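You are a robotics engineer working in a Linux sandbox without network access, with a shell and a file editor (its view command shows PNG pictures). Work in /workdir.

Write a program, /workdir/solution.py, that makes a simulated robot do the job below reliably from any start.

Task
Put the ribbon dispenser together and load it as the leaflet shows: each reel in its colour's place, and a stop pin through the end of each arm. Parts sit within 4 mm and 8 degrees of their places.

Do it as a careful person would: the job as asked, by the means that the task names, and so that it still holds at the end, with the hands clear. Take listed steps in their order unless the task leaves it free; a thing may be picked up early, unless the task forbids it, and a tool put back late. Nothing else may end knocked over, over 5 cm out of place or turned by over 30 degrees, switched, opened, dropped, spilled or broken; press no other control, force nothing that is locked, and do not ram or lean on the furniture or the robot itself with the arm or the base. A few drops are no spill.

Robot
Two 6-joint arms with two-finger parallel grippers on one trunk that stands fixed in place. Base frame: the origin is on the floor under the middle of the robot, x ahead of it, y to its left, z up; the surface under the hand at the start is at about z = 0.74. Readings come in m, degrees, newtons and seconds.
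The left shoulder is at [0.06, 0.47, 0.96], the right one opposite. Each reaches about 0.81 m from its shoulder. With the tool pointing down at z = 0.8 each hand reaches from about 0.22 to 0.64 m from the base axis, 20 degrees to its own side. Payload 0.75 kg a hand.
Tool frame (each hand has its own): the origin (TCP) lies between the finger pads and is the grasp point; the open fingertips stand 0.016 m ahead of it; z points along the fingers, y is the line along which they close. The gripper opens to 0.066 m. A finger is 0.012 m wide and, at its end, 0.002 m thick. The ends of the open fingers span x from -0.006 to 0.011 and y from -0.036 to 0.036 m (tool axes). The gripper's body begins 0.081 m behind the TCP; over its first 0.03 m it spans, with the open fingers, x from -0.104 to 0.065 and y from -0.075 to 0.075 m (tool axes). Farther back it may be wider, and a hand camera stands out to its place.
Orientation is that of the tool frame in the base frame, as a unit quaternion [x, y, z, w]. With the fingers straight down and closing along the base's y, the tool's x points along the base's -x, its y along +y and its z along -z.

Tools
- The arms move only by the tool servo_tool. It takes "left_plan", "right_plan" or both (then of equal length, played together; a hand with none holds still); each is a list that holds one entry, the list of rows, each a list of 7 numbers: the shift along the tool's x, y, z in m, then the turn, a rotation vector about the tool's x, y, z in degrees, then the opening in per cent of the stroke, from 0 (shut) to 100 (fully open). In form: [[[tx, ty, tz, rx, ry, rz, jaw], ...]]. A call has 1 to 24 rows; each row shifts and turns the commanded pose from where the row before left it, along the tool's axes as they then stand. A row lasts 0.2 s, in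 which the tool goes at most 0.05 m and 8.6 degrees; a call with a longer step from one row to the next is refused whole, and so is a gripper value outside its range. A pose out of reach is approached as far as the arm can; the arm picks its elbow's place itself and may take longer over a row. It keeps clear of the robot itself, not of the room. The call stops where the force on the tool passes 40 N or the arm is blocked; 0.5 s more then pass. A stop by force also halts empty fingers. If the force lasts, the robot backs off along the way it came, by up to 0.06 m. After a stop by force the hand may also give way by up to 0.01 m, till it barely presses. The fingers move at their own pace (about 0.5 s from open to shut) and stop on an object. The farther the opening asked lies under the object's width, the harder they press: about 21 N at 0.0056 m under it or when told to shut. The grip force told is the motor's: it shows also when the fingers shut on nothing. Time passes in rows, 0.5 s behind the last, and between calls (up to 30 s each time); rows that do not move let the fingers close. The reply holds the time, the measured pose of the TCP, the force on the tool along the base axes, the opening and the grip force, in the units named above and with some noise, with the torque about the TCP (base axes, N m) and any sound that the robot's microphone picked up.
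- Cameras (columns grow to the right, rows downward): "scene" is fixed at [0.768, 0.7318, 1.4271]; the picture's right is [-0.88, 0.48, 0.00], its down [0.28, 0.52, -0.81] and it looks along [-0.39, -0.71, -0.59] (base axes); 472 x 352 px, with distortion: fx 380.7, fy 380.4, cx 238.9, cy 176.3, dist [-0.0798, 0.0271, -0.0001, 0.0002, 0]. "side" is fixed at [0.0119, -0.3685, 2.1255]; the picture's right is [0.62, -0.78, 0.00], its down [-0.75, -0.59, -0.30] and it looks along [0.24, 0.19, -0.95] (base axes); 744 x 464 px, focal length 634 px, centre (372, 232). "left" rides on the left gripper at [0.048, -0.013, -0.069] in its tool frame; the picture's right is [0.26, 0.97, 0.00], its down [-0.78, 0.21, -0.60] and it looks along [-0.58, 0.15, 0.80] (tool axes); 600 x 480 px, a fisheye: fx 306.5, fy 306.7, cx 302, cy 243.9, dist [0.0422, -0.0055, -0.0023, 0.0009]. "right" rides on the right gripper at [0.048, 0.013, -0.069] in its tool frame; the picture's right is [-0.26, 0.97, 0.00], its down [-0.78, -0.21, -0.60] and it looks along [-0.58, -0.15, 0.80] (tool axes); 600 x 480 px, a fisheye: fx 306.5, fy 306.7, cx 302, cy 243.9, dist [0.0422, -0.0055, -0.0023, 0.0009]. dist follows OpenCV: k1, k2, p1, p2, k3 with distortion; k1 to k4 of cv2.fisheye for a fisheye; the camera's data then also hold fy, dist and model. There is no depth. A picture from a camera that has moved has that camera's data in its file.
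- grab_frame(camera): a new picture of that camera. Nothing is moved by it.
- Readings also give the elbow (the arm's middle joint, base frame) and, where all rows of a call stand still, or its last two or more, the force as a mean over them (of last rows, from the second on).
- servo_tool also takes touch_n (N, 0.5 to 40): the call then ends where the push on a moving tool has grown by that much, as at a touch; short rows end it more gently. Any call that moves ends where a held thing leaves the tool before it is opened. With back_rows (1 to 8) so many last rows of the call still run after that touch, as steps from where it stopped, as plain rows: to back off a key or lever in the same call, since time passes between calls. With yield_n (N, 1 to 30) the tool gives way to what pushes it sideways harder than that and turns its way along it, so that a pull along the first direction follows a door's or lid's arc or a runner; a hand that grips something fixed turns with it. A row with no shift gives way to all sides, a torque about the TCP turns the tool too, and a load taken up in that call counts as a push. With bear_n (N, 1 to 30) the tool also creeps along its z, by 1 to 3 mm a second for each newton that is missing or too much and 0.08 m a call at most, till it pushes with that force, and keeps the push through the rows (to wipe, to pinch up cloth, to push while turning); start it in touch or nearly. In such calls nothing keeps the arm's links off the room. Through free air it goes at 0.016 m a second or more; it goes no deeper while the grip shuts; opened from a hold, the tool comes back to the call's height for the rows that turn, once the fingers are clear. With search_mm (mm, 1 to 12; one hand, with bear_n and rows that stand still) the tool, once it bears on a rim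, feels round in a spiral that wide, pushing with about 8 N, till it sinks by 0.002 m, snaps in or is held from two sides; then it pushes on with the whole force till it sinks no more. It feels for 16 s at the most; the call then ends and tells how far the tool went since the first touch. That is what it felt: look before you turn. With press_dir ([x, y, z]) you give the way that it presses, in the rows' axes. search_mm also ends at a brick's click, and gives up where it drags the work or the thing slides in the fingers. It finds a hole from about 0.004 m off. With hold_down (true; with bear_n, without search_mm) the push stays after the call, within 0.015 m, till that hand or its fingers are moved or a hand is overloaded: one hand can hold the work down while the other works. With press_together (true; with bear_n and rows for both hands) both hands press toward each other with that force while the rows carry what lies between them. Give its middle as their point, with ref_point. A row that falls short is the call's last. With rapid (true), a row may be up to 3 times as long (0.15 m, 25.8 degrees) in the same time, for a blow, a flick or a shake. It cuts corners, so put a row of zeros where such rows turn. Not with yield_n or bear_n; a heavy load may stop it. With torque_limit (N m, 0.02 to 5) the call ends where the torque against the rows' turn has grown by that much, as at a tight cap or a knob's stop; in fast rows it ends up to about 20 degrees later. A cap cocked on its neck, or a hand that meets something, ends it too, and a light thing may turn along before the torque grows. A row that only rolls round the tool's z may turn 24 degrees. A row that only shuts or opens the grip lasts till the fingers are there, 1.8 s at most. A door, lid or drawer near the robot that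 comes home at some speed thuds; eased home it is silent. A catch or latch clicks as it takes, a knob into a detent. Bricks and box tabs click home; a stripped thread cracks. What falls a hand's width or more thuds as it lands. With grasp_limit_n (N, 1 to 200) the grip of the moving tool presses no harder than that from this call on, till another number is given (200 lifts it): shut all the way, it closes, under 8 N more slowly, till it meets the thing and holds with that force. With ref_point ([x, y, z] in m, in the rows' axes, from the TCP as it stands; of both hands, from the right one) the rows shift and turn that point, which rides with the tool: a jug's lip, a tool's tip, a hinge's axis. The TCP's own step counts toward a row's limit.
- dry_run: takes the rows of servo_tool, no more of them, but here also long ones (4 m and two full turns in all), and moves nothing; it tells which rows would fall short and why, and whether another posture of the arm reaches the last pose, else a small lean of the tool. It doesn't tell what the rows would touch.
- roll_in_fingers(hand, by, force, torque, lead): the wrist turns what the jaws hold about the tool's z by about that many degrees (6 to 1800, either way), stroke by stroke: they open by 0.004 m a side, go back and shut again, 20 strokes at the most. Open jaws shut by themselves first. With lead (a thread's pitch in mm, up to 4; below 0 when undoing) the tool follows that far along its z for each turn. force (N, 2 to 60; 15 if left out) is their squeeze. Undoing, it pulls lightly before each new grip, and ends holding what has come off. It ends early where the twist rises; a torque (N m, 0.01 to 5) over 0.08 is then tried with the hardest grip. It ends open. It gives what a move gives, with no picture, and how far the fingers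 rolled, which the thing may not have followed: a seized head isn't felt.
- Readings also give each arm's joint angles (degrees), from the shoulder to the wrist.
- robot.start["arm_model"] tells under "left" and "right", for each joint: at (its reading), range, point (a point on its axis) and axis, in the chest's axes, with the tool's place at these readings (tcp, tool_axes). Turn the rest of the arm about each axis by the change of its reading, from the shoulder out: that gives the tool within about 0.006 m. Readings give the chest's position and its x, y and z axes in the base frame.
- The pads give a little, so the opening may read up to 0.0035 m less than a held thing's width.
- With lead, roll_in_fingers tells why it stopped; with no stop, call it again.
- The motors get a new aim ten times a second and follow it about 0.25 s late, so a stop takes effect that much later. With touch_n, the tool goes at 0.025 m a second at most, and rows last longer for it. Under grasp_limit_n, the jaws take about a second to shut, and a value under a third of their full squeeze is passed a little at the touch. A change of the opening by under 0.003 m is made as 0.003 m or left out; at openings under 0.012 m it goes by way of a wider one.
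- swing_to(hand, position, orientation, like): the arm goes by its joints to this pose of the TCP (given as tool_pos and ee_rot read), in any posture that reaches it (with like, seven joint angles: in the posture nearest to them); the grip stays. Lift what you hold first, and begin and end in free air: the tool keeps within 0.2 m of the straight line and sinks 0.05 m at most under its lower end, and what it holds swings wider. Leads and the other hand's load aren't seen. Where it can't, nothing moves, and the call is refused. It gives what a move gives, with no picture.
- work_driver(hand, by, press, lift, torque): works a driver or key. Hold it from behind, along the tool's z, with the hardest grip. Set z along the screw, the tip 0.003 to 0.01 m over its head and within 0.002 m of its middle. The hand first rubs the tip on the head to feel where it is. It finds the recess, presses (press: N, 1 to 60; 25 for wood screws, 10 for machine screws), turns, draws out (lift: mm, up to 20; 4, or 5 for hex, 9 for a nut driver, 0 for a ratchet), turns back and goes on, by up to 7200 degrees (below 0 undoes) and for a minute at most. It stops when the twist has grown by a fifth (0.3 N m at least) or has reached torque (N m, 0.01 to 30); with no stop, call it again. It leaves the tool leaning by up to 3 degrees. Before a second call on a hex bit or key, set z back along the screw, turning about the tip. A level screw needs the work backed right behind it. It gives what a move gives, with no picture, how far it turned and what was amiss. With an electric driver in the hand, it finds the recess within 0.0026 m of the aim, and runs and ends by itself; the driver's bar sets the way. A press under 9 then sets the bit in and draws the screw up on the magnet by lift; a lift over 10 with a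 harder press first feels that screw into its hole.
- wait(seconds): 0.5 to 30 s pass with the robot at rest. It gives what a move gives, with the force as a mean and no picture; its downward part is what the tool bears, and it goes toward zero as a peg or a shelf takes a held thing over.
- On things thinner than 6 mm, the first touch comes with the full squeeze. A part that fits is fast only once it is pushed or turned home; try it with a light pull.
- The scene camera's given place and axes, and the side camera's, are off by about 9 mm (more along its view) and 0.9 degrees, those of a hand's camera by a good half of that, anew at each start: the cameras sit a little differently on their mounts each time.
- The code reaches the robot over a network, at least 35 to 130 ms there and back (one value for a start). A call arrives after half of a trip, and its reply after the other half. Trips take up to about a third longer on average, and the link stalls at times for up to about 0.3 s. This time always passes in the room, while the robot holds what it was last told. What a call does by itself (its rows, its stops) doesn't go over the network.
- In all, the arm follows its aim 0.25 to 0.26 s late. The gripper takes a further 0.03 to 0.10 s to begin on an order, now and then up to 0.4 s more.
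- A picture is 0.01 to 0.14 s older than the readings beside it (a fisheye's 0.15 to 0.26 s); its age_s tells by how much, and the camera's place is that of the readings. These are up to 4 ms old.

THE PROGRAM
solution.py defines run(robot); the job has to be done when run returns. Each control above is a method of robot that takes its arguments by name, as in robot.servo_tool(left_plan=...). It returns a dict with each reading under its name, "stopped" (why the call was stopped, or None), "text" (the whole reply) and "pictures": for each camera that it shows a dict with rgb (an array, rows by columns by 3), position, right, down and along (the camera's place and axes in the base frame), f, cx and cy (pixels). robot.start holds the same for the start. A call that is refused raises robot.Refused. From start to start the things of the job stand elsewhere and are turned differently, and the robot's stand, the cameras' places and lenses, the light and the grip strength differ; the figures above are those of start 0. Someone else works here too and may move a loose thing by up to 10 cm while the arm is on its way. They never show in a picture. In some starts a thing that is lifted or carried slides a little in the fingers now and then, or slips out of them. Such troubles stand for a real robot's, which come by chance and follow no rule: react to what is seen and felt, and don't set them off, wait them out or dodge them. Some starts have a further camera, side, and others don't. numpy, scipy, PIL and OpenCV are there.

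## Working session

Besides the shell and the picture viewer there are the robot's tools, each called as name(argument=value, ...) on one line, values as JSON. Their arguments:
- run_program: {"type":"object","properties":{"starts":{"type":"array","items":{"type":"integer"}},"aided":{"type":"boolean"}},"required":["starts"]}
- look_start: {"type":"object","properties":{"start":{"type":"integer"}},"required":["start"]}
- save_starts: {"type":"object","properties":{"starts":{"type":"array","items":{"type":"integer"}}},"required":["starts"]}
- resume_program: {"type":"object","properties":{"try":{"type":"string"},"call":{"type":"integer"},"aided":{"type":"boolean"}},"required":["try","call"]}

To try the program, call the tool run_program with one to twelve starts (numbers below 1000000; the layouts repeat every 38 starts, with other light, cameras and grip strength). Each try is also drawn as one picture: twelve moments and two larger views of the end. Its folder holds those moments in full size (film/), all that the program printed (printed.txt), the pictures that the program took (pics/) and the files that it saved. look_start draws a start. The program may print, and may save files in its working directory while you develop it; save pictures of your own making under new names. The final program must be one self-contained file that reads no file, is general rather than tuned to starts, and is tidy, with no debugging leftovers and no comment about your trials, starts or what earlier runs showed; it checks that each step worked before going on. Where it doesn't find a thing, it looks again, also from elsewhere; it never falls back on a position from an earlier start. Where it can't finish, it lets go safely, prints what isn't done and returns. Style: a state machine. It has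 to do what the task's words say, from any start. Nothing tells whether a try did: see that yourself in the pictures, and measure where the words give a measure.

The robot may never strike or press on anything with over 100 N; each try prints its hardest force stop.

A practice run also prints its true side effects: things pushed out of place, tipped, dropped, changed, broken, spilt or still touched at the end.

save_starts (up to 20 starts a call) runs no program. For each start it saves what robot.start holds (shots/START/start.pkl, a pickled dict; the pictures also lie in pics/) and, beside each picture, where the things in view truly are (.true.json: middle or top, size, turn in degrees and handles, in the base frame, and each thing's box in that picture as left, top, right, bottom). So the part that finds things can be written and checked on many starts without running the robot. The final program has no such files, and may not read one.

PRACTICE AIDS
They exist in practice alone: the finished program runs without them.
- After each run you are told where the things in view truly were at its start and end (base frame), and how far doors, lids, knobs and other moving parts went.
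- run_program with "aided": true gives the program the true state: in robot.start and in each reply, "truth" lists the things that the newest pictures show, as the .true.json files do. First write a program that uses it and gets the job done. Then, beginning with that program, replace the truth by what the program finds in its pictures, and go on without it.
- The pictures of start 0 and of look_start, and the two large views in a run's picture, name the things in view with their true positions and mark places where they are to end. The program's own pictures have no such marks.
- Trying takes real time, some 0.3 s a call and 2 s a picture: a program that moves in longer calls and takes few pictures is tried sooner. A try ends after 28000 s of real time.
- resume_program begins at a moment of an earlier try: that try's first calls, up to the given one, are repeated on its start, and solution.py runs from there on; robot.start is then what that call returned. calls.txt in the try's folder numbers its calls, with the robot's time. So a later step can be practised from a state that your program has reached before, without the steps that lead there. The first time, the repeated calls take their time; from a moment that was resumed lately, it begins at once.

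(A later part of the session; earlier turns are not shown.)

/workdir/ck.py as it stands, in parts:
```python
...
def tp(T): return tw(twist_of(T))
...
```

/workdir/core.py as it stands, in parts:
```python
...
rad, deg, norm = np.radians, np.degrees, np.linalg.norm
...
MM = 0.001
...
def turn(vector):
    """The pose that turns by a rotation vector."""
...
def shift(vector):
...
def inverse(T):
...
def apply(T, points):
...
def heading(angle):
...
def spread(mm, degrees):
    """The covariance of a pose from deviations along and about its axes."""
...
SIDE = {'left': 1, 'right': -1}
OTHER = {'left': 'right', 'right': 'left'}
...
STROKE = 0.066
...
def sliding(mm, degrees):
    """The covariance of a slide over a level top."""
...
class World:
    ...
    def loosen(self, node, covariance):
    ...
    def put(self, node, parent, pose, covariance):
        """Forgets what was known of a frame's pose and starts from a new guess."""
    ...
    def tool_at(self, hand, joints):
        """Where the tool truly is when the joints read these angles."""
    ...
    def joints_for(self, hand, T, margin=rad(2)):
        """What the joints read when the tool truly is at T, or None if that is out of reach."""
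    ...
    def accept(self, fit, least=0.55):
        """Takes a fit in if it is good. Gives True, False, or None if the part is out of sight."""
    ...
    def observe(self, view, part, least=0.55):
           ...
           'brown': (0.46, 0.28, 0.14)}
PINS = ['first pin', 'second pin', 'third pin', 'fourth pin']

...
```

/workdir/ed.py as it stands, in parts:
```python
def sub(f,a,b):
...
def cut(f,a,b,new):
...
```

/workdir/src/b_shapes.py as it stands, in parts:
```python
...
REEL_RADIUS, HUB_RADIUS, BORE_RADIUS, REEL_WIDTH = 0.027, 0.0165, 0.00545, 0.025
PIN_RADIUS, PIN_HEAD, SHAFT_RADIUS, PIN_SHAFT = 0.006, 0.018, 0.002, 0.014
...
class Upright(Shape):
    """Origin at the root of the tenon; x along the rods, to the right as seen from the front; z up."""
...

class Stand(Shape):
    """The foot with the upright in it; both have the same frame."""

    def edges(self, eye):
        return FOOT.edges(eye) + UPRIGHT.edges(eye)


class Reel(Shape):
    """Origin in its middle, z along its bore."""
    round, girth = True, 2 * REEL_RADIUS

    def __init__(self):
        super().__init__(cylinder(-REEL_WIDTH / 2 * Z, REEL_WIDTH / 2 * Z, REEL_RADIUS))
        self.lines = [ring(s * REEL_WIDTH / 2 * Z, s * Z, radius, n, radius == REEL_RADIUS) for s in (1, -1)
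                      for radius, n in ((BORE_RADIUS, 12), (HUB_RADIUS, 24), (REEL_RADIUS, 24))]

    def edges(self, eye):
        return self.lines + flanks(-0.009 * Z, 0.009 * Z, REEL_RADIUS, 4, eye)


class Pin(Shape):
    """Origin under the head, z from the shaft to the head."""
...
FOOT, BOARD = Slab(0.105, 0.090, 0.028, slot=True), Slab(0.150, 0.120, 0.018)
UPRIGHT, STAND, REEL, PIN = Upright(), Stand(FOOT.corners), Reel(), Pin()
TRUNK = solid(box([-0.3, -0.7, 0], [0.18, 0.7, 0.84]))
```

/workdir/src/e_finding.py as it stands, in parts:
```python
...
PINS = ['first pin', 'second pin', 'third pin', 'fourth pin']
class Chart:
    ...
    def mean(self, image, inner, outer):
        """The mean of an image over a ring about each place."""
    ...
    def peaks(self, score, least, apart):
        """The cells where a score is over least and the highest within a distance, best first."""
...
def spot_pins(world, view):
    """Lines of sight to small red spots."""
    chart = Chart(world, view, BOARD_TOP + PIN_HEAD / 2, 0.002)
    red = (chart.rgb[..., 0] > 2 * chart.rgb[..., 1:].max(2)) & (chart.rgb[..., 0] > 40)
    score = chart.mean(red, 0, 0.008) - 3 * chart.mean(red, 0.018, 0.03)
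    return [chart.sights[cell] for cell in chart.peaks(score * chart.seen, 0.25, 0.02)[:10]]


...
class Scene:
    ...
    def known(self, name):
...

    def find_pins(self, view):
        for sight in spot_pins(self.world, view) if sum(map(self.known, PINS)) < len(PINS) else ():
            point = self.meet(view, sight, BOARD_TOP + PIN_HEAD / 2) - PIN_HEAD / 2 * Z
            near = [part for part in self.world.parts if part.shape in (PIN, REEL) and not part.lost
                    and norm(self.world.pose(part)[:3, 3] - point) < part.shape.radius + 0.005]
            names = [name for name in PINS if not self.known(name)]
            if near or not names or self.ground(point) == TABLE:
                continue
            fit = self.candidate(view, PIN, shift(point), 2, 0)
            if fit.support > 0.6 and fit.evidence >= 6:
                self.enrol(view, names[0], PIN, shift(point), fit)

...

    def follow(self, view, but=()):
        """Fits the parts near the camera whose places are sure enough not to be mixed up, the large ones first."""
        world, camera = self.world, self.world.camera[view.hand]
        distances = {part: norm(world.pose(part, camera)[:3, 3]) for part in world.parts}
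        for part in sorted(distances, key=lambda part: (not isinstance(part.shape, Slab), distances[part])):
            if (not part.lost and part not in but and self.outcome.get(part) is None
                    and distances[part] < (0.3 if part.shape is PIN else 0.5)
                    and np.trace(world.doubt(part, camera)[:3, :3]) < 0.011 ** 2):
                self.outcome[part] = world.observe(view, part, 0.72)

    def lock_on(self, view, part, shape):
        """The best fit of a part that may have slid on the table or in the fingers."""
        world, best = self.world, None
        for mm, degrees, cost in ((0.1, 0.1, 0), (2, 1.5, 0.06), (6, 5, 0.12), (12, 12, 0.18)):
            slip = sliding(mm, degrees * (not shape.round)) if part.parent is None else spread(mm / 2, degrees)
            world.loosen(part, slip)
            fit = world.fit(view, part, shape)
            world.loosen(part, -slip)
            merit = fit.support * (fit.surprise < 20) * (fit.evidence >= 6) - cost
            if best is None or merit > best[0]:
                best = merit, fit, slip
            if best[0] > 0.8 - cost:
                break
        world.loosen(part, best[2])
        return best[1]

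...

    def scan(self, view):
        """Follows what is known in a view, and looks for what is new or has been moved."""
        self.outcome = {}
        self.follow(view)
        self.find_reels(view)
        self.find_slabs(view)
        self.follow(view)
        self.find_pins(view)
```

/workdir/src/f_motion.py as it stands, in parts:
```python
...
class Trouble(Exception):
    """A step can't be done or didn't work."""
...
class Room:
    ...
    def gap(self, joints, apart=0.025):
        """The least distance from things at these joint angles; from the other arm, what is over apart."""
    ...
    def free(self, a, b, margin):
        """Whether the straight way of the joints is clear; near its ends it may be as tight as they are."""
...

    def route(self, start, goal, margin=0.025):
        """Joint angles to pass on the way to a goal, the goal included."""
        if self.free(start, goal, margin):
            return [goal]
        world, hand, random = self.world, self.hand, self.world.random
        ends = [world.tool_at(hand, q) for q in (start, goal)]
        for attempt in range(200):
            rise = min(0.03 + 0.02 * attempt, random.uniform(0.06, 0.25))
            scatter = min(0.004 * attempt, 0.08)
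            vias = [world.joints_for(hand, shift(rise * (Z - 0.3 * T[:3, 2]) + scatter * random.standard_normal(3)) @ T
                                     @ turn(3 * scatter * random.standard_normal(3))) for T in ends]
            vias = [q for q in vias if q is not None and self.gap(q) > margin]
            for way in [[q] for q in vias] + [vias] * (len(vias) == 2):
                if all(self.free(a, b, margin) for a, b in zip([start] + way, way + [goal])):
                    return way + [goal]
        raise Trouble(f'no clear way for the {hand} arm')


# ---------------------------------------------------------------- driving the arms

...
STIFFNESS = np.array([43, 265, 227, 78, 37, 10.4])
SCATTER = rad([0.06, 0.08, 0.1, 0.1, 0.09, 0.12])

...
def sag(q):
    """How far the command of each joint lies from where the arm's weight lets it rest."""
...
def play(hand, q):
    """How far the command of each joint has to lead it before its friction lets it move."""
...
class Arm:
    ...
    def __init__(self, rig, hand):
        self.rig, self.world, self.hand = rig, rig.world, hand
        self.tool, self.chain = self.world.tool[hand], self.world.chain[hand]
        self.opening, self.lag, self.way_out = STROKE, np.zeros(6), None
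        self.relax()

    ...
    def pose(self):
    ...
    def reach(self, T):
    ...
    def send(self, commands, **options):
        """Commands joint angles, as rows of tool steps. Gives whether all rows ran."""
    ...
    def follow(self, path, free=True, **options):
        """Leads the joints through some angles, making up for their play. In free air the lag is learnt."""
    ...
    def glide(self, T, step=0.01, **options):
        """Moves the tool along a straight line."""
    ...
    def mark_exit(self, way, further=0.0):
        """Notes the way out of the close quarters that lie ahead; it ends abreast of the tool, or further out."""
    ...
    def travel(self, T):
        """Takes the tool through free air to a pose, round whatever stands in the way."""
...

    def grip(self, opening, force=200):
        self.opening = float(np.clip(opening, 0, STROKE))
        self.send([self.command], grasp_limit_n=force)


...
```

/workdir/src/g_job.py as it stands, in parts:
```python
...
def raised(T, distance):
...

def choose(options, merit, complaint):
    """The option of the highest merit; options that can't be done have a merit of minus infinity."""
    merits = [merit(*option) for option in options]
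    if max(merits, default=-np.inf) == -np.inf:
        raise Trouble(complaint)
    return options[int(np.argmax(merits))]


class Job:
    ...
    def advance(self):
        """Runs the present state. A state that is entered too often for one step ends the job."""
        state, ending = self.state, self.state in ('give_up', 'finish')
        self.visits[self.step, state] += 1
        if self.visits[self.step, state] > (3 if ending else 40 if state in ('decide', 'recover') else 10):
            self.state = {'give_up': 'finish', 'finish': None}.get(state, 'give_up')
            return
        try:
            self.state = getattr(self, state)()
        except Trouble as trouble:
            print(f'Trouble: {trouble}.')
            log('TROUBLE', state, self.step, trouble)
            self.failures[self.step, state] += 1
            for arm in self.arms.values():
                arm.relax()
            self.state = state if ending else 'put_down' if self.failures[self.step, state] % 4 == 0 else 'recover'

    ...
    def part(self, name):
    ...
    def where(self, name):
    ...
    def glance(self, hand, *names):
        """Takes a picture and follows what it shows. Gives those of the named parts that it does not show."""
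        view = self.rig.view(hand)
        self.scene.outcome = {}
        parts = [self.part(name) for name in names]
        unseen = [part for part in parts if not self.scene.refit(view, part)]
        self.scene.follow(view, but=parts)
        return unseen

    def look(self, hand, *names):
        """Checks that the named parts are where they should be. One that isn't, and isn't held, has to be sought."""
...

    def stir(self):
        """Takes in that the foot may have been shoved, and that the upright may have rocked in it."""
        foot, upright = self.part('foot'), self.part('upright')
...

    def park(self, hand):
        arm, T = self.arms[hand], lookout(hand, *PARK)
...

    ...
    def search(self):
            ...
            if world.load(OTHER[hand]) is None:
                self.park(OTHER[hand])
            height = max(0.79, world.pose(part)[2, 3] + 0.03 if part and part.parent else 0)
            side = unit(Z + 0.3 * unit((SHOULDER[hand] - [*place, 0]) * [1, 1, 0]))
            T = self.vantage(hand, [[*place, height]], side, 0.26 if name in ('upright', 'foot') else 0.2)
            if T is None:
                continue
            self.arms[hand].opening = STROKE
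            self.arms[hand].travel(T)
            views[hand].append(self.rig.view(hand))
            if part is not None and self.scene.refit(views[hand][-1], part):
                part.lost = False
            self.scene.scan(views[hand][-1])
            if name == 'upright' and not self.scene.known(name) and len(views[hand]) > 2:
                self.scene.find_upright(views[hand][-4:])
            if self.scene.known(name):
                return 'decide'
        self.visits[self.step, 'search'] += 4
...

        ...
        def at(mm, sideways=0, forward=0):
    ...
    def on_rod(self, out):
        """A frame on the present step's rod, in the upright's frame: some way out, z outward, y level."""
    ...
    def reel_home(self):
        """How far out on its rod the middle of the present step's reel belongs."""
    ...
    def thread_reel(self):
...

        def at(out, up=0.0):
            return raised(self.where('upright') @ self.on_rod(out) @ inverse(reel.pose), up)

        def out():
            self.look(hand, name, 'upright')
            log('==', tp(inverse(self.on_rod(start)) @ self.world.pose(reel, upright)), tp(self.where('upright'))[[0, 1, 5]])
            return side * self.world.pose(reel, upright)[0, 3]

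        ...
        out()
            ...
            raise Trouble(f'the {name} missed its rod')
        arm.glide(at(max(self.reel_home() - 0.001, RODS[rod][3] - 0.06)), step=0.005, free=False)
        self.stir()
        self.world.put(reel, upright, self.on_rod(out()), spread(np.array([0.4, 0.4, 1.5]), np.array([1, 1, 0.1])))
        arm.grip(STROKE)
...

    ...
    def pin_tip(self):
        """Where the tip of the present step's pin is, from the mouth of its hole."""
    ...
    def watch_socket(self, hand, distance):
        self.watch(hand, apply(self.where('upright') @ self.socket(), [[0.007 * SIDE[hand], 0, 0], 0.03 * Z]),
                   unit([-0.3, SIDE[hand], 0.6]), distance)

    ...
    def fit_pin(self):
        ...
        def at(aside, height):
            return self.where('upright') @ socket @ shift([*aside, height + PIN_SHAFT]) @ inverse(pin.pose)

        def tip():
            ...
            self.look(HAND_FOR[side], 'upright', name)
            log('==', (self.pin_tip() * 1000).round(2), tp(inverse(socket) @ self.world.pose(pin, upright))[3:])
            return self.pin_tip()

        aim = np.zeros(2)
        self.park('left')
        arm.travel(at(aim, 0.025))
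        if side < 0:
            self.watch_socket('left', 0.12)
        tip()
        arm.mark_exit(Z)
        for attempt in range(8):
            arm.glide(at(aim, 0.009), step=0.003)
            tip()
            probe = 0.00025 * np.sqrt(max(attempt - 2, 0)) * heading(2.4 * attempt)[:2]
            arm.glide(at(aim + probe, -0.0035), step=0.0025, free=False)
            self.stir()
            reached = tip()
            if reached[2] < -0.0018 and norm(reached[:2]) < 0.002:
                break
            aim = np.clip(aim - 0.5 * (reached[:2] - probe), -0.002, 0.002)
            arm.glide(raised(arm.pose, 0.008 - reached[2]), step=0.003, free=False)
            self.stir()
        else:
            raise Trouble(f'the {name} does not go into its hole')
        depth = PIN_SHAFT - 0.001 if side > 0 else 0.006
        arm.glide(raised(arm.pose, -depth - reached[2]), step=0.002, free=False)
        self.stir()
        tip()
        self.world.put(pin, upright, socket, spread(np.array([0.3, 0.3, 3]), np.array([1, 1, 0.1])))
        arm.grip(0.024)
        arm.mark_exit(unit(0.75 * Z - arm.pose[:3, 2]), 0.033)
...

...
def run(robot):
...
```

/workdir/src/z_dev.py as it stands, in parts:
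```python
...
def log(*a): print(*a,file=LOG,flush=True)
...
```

```bash
cd /workdir && sed -n '/STATE fit_pin 12 at call 612/,/TROUBLE/p' runs/034_start2/log.txt | grep '^==\|view' | grep -v 'view.* r ' | sed 's/ third pin/ pin/g; s/ \(red\|yellow\|orange\|pink\|cream\|first\|left\|right\|purple\|blue\|green\|second\|teal\|brown\)[a-z ]*:[0-9./]*//g' | paste - - | cut -c1-190
```

```text
== [ 2.33 -2.46 27.72] [-1.96  1.01 -0.33]	  view 620 l foot:0.96/27/4 foot:0.95/12/3 upright:0.81/17/6 pin:0.78/18/8 pin:0.91/16/3
== [0.34 2.23 0.63] [1.01 0.54 0.14]	  view 625 l foot:0.87/28/3 foot:0.96/11/3 upright:0.81/17/2 pin:0.85/23/3
== [2.75 2.66 0.19] [ 0.09 -1.05  0.38]	  view 630 l foot:0.64/25/2 foot:0.74/28/8 foot:0.73/28/7 foot:0.74/28/7 foot:0.95/11/0 upright:0.83/17/2 pin:0.82/22/3
== [-0.94  1.11  2.95] [ 0.02  1.59 -0.27]	  view 636 l foot:0.84/29/1 foot:0.91/12/2 upright:0.79/17/0 pin:0.82/22/1
== [1.52 0.53 0.53] [-0.19 -0.39 -0.12]	  view 641 l foot:0.87/27/9 foot:0.96/12/1 upright:0.78/16/4 pin:0.92/22/1
== [ 0.41 -0.67  4.01] [0.02 0.81 0.05]	  view 647 l foot:0.85/29/1 foot:0.93/12/0 upright:0.79/17/1 pin:0.78/22/0 pin:0.80/22/1
== [ 0.74 -0.84  0.42] [-0.16 -0.92  0.07]	  view 652 l foot:0.82/28/18 foot:0.88/12/0 upright:0.78/16/1 pin:0.85/22/0
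== [-1.76 -1.83  3.44] [-0.18  1.24 -0.03]	  view 658 l foot:0.79/29/1 foot:0.79/29/0 foot:0.90/12/1 upright:0.77/17/0 pin:0.83/23/0
== [-0.53 -0.53 -0.57] [-0.15 -1.04 -0.1 ]	  view 663 l foot:0.71/26/3 foot:0.75/28/9 foot:0.75/28/9 foot:0.96/12/0 upright:0.78/16/1 pin:0.91/22/0
== [3.63 1.09 9.27] [-0.59 -0.49  0.24]	  view 669 l foot:0.91/27/1 foot:0.92/12/0 upright:0.81/17/8 pin:0.77/23/3 pin:0.83/23/1
== [2.06 1.76 0.24] [-0.52 -0.23  0.32]	  view 674 l foot:0.62/23/2 foot:0.58/23/2 foot:0.59/23/1 foot:0.63/23/2 foot:0.84/11/1 upright:0.79/17/4 pin:0.92/20/5
== [1.5  0.76 1.28] [-0.08  2.7  -0.1 ]	  view 680 l foot:0.88/28/2 foot:0.98/12/3 upright:0.83/16/0 pin:0.82/22/0
== [2.16 1.56 0.24] [ 0.11 -1.52  0.02]	  view 685 l foot:0.73/23/0 foot:0.69/24/1 foot:0.69/24/1 foot:0.92/11/0 upright:0.67/16/1 pin:0.92/22/1
== [3.57 0.03 7.91] [-0.43  0.77 -0.22]	  view 691 l foot:0.82/26/4 foot:0.98/12/2 upright:0.79/17/12 pin:0.70/22/0 pin:0.70/22/0 pin:0.73/22/0
== [ 1.56 -0.54  0.37] [-0.03 -0.81  0.3 ]	  view 696 l foot:0.77/28/10 foot:0.73/28/9 foot:0.97/12/2 upright:0.75/16/0 pin:0.92/22/1
== [-0.96 -1.81  3.44] [ 0.13  1.21 -0.38]	  view 702 l foot:0.83/29/1 foot:0.97/12/2 upright:0.77/17/1 pin:0.79/23/1 pin:0.80/23/0
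== [-0.32 -2.04 -0.3 ] [-0.25 -1.17 -0.36]	  view 707 l foot:0.60/25/1 foot:0.60/25/0 foot:0.60/25/0 foot:0.60/25/0 foot:0.89/12/1 upright:0.75/16/2 pin:0.89/22/1
```

```bash
cd /workdir && cat > /tmp/e.py <<'EOF'
from ed import *
# ---- no rigid stand
cut('b_shapes.py',"class Stand(Shape):","class Reel(Shape):","")
sub('b_shapes.py',"UPRIGHT, STAND, REEL, PIN = Upright(), Stand(FOOT.corners), Reel(), Pin()","UPRIGHT, REEL, PIN = Upright(), Reel(), Pin()")
cut('e_finding.py',"    def lock_on(self,","    def scan(self, view):",'''    def lock_on(self, view, part):
        """The best fit of a part that may have slid on the table or in the fingers."""
        world, best = self.world, None
        for mm, degrees, cost in ((0.1, 0.1, 0), (2, 1.5, 0.06), (6, 5, 0.12), (12, 12, 0.18)):
            slip = sliding(mm, degrees * (not part.shape.round)) if part.parent is None else spread(mm / 2, degrees)
            world.loosen(part, slip)
            fit = world.fit(view, part)
            world.loosen(part, -slip)
            merit = fit.support * (fit.surprise < 20) * (fit.evidence >= 6) - cost
            if best is None or merit > best[0]:
                best = merit, fit, slip
            if best[0] > 0.8 - cost:
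                break
        world.loosen(part, best[2])
        return best[1]

    def refit(self, view, part):
        """Fits a part that is needed now. Gives whether it was seen; the foot vouches for the upright in it."""
        world, parent = self.world, part.parent
        if parent not in world.parts:
            self.outcome[part] = world.accept(self.lock_on(view, part))
            return bool(self.outcome[part])
        vouched = parent.shape is FOOT and (self.outcome.get(parent) or self.refit(view, parent))
        self.outcome[part] = world.observe(view, part) or None
        return bool(vouched or self.outcome[part])

''')
sub('e_finding.py',"def follow(self, view, but=()):","def follow(self, view):")
sub('e_finding.py',"if (not part.lost and part not in but and self.outcome.get(part) is None","if (not part.lost and self.outcome.get(part) is None")
sub('g_job.py',"self.scene.follow(view, but=parts)","self.scene.follow(view)")
sub('e_finding.py',"chart.peaks(score * chart.seen, 0.25, 0.02)","chart.peaks(score * (chart.mean(chart.seen, 0, 0.03) > 0.8), 0.25, 0.02)")
sub('e_finding.py','''    def find_pins(self, view):
''','''    def find_pins(self, view):
        reels = [self.world.pose(part)[:3, 3] for part in self.world.parts if part.shape is REEL and not part.lost]
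        for pin in (self.named[name] for name in PINS if self.known(name)):
            pin.lost = pin.parent is None and any(norm(pin.pose[:3, 3] - reel) < REEL_RADIUS + 0.004 for reel in reels)
''')
# ---- route
cut('f_motion.py',"    def route(self, start, goal","# ---------------------------------------------------------------- driving",'''    def route(self, start, goal):
        """Joint angles to pass on the way to a goal, the goal included, with as wide a margin as can be had."""
        world, hand, random = self.world, self.hand, self.world.random
        ends = [world.tool_at(hand, q) for q in (start, goal)]
        for margin, attempts in ((0.025, 40), (0.011, 80), (0.004, 200)):
            if self.free(start, goal, margin):
                return [goal]
            for attempt in range(attempts):
                rise = min(0.03 + 0.02 * attempt, random.uniform(0.02, 0.25))
                scatter = min(0.003 * attempt, 0.08)
                vias = [shift(rise * (Z - random.uniform(0, 0.8) * T[:3, 2]) + scatter * random.standard_normal(3)) @ T
                        @ turn(3 * scatter * random.standard_normal(3)) for T in ends]
                vias = [q for q in (world.joints_for(hand, T) for T in vias) if q is not None and self.gap(q) > margin]
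                for way in [[q] for q in vias] + [vias] * (len(vias) == 2):
                    if all(self.free(a, b, margin) for a, b in zip([start] + way, way + [goal])):
                        return way + [goal]
        raise Trouble(f'there is no clear way for the {hand} arm')


''')
# ---- run-up
sub('f_motion.py',"    def grip(self, opening",'''    def run(self, start, end):
        """Drives along the course between two distances from its goal, with all play taken up in its direction."""
        goal, way = self.course
        sense = np.sign(self.reach(goal) - self.reach(shift(-RUN_UP * way) @ goal))
        shares = np.sin(np.linspace(0, np.pi / 2, int(4 + (end - start) / 0.005)))
        path = [self.reach(shift((start + share * (end - start)) * way) @ goal) for share in shares]
        commands = [q + sag(q) + self.lag + sense * play(self.hand, q) for q in path]
        if start < 0:
            commands = 2 * [commands[0] - sense * (2 * play(self.hand, path[0]) + rad(0.3))] + commands
        self.strain = np.zeros(6)
        self.send(commands)

    def line_up(self, target, way, point, mm, look):
        """Brings a point of the tool to a target, which each look corrects, to within a distance across a way.

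        The arm takes the same run-up each time, so that its error repeats and can be aimed off."""
        aim = -0.002 * way
        for attempt in range(8):
            T = target()
            self.course = shift(aim) @ T, way
            self.run(-RUN_UP, 0)
            aim = aim + (0.7 if attempt else 1.0) * np.clip(apply(T - self.pose, point), -0.004, 0.004)
            look()
            miss = apply(target() - self.pose, point)
            log('    lined', (miss * 1000).round(2), (aim * 1000).round(2))
            if norm(np.cross(miss, way)) < mm * MM * (1 + 0.25 * attempt) and abs(miss @ way) < 0.003:
                return miss @ way
        raise Trouble(f'the {self.hand} hand does not come to its mark')

    def grip(self, opening''')
sub('f_motion.py',"SCATTER = rad(","RUN_UP = 0.012\nSCATTER = rad(")
sub('f_motion.py',"self.opening, self.lag, self.way_out = STROKE, np.zeros(6), None","self.opening, self.lag, self.way_out, self.course = STROKE, np.zeros(6), None, None")
# ---- job
cut('g_job.py',"    def stir(self):","    def park(",'''    def stir(self, pressed=False):
        """Takes in that the foot may have been shoved, and that the upright may rock in it, more so while pressed."""
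        foot, upright = self.part('foot'), self.part('upright')
        self.world.loosen(foot, sliding(2, 1))
        if upright.parent is foot:
            self.world.put(upright, foot, np.eye(4), spread(0.15, np.array([0.2, 1.2 if pressed else 0.4, 0.15])))

''')
cut('g_job.py',"        self.park(OTHER[hand])\n        arm.travel(at(start + 0.02, 0.07))","        arm.glide(at(max(self.reel_home()",'''        self.park(OTHER[hand])
        arm.travel(at(start + 0.025, 0.07))
        out()
        arm.glide(at(start + 0.018))
        outward = side * self.where('upright')[:3, 0]
        arm.mark_exit(outward)
        for attempt in range(6):
            short = arm.line_up(lambda: at(start + 0.003, probe(attempt, 0.0004)), -outward, reel.pose[:3, 3], 0.5, out)
            arm.run(0, short + 0.011)
            self.stir(pressed=True)
            if out() < start - 0.004:
                break
            self.stir()
        else:
            raise Trouble(f'the {name} does not go onto its rod')
''')
sub('g_job.py','''        def at(out, up=0.0):
            return raised(self.where('upright') @ self.on_rod(out) @ inverse(reel.pose), up)
''','''        def at(out, aside=0 * Z):
            return self.where('upright') @ self.on_rod(out) @ shift(aside) @ inverse(reel.pose)
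''')
sub('g_job.py',"arm.travel(at(start + 0.025, 0.07))","arm.travel(raised(at(start + 0.025), 0.07))")
sub('g_job.py','''step=0.005, free=False)
        self.stir()
        self.world.put(reel, upright, self.on_rod(out())''','''step=0.005, free=False)
        self.stir(pressed=True)
        self.world.put(reel, upright, self.on_rod(out())''')
sub('g_job.py','def choose(options','''def probe(attempt, pitch):
    """Where to try next after some misses: twice in the middle, then along a spiral round it."""
    return pitch * np.sqrt(max(attempt - 1, 0)) * heading(2.4 * attempt)


def choose(options''')
sub('g_job.py',"[[0.007 * SIDE[hand], 0, 0], 0.03 * Z]","[[0.008 * SIDE[hand], 0, z] for z in (0.002, 0.03)]")
sub('g_job.py',"socket @ shift([*aside, height + PIN_SHAFT]) @","socket @ shift(aside + (height + PIN_SHAFT) * Z) @")
cut('g_job.py',"        aim = np.zeros(2)\n","        self.world.put(pin, upright, socket, spread(np.array([0.3, 0.3, 3]), np.array([1, 1, 0.1])))\n        arm.grip(0.024)",'''        self.park('left')
        arm.travel(at(0 * Z, 0.025))
        if side < 0:
            self.watch_socket('left', 0.12)
        tip()
        arm.mark_exit(Z)
        for attempt in range(12):
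            short = arm.line_up(lambda: at(probe(attempt, 0.0003), 0.0025), -Z, apply(pin.pose, -PIN_SHAFT * Z), 0.3, tip)
            arm.run(0, short + 0.006)
            self.stir(pressed=True)
            reached = tip()
            log('tried', attempt, (reached * 1000).round(2))
            self.stir()
            if reached[2] < -0.0018 and norm(reached[:2]) < 0.002:
                break
        else:
            raise Trouble(f'the {name} does not go into its hole')
        arm.glide(at(0 * Z, 0.001 - PIN_SHAFT if side > 0 else -0.006), step=0.002, free=False)
        self.stir(pressed=True)
        if tip()[2] > -0.003:
            raise Trouble(f'the {name} has stuck')
''')
sub('g_job.py',"            log('==', (self.pin_tip() * 1000).round(2), tp(inverse(socket) @ self.world.pose(pin, upright))[3:])\n","")
sub('g_job.py',"            log('==', tp(inverse(self.on_rod(start)) @ self.world.pose(reel, upright)), tp(self.where('upright'))[[0, 1, 5]])\n","")
sub('g_job.py',"            if out() < start - 0.004:\n                break\n","            reached = out()\n            log('tried', attempt, tp(inverse(self.on_rod(start)) @ self.world.pose(reel, upright)))\n            if reached < start - 0.004:\n                break\n")
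sub('g_job.py',"            print(f'Trouble: {trouble}.')\n","")
EOF
PYTHONPATH=. python3 /tmp/e.py && python3 build.py exp.py && python3 -c "import core"; grep "STATE take_reel 1[01]\|STATE take_pin" runs/034_start2/log.txt
```

```text
STATE take_pin 4 at call 257, t=411.6, cpu=30
STATE take_pin 5 at call 322, t=495.0, cpu=41
STATE take_reel 10 at call 530, t=851.9, cpu=68
STATE take_reel 11 at call 566, t=904.8, cpu=71
STATE take_pin 12 at call 598, t=956.3, cpu=73
STATE take_pin 13 at call 907, t=1301.1, cpu=125
```

```bash
cd /workdir; ls; wc -l src/*; cat exp.py
```

```text
__pycache__
ba.py
ba16.pkl
base.py
build.py
ck.py
core.py
dbg.py
ed.py
exp.py
exp1.py
exp2.py
lg.sh
mont.py
pics
pinlib.py
runs
sh.py
shots
solution.py
src
st.sh
start0
t0.py
t1.py
t10.py
t11.py
t12.py
t13.py
t14.py
t15.py
t16.py
t17.py
t18.py
t19.py
t2.py
t20.py
t21.py
t22.py
t23.py
t24.py
t25.py
t26.py
t3.py
t4.py
t5.py
t6.py
t7.py
t8.py
v
   211 src/a_geometry.py
   186 src/b_shapes.py
   208 src/c_vision.py
   197 src/d_world.py
   285 src/e_finding.py
   328 src/f_motion.py
   703 src/g_job.py
    82 src/z_dev.py
  2200 total
def run(robot):
    job=load(robot); drive(job)
```

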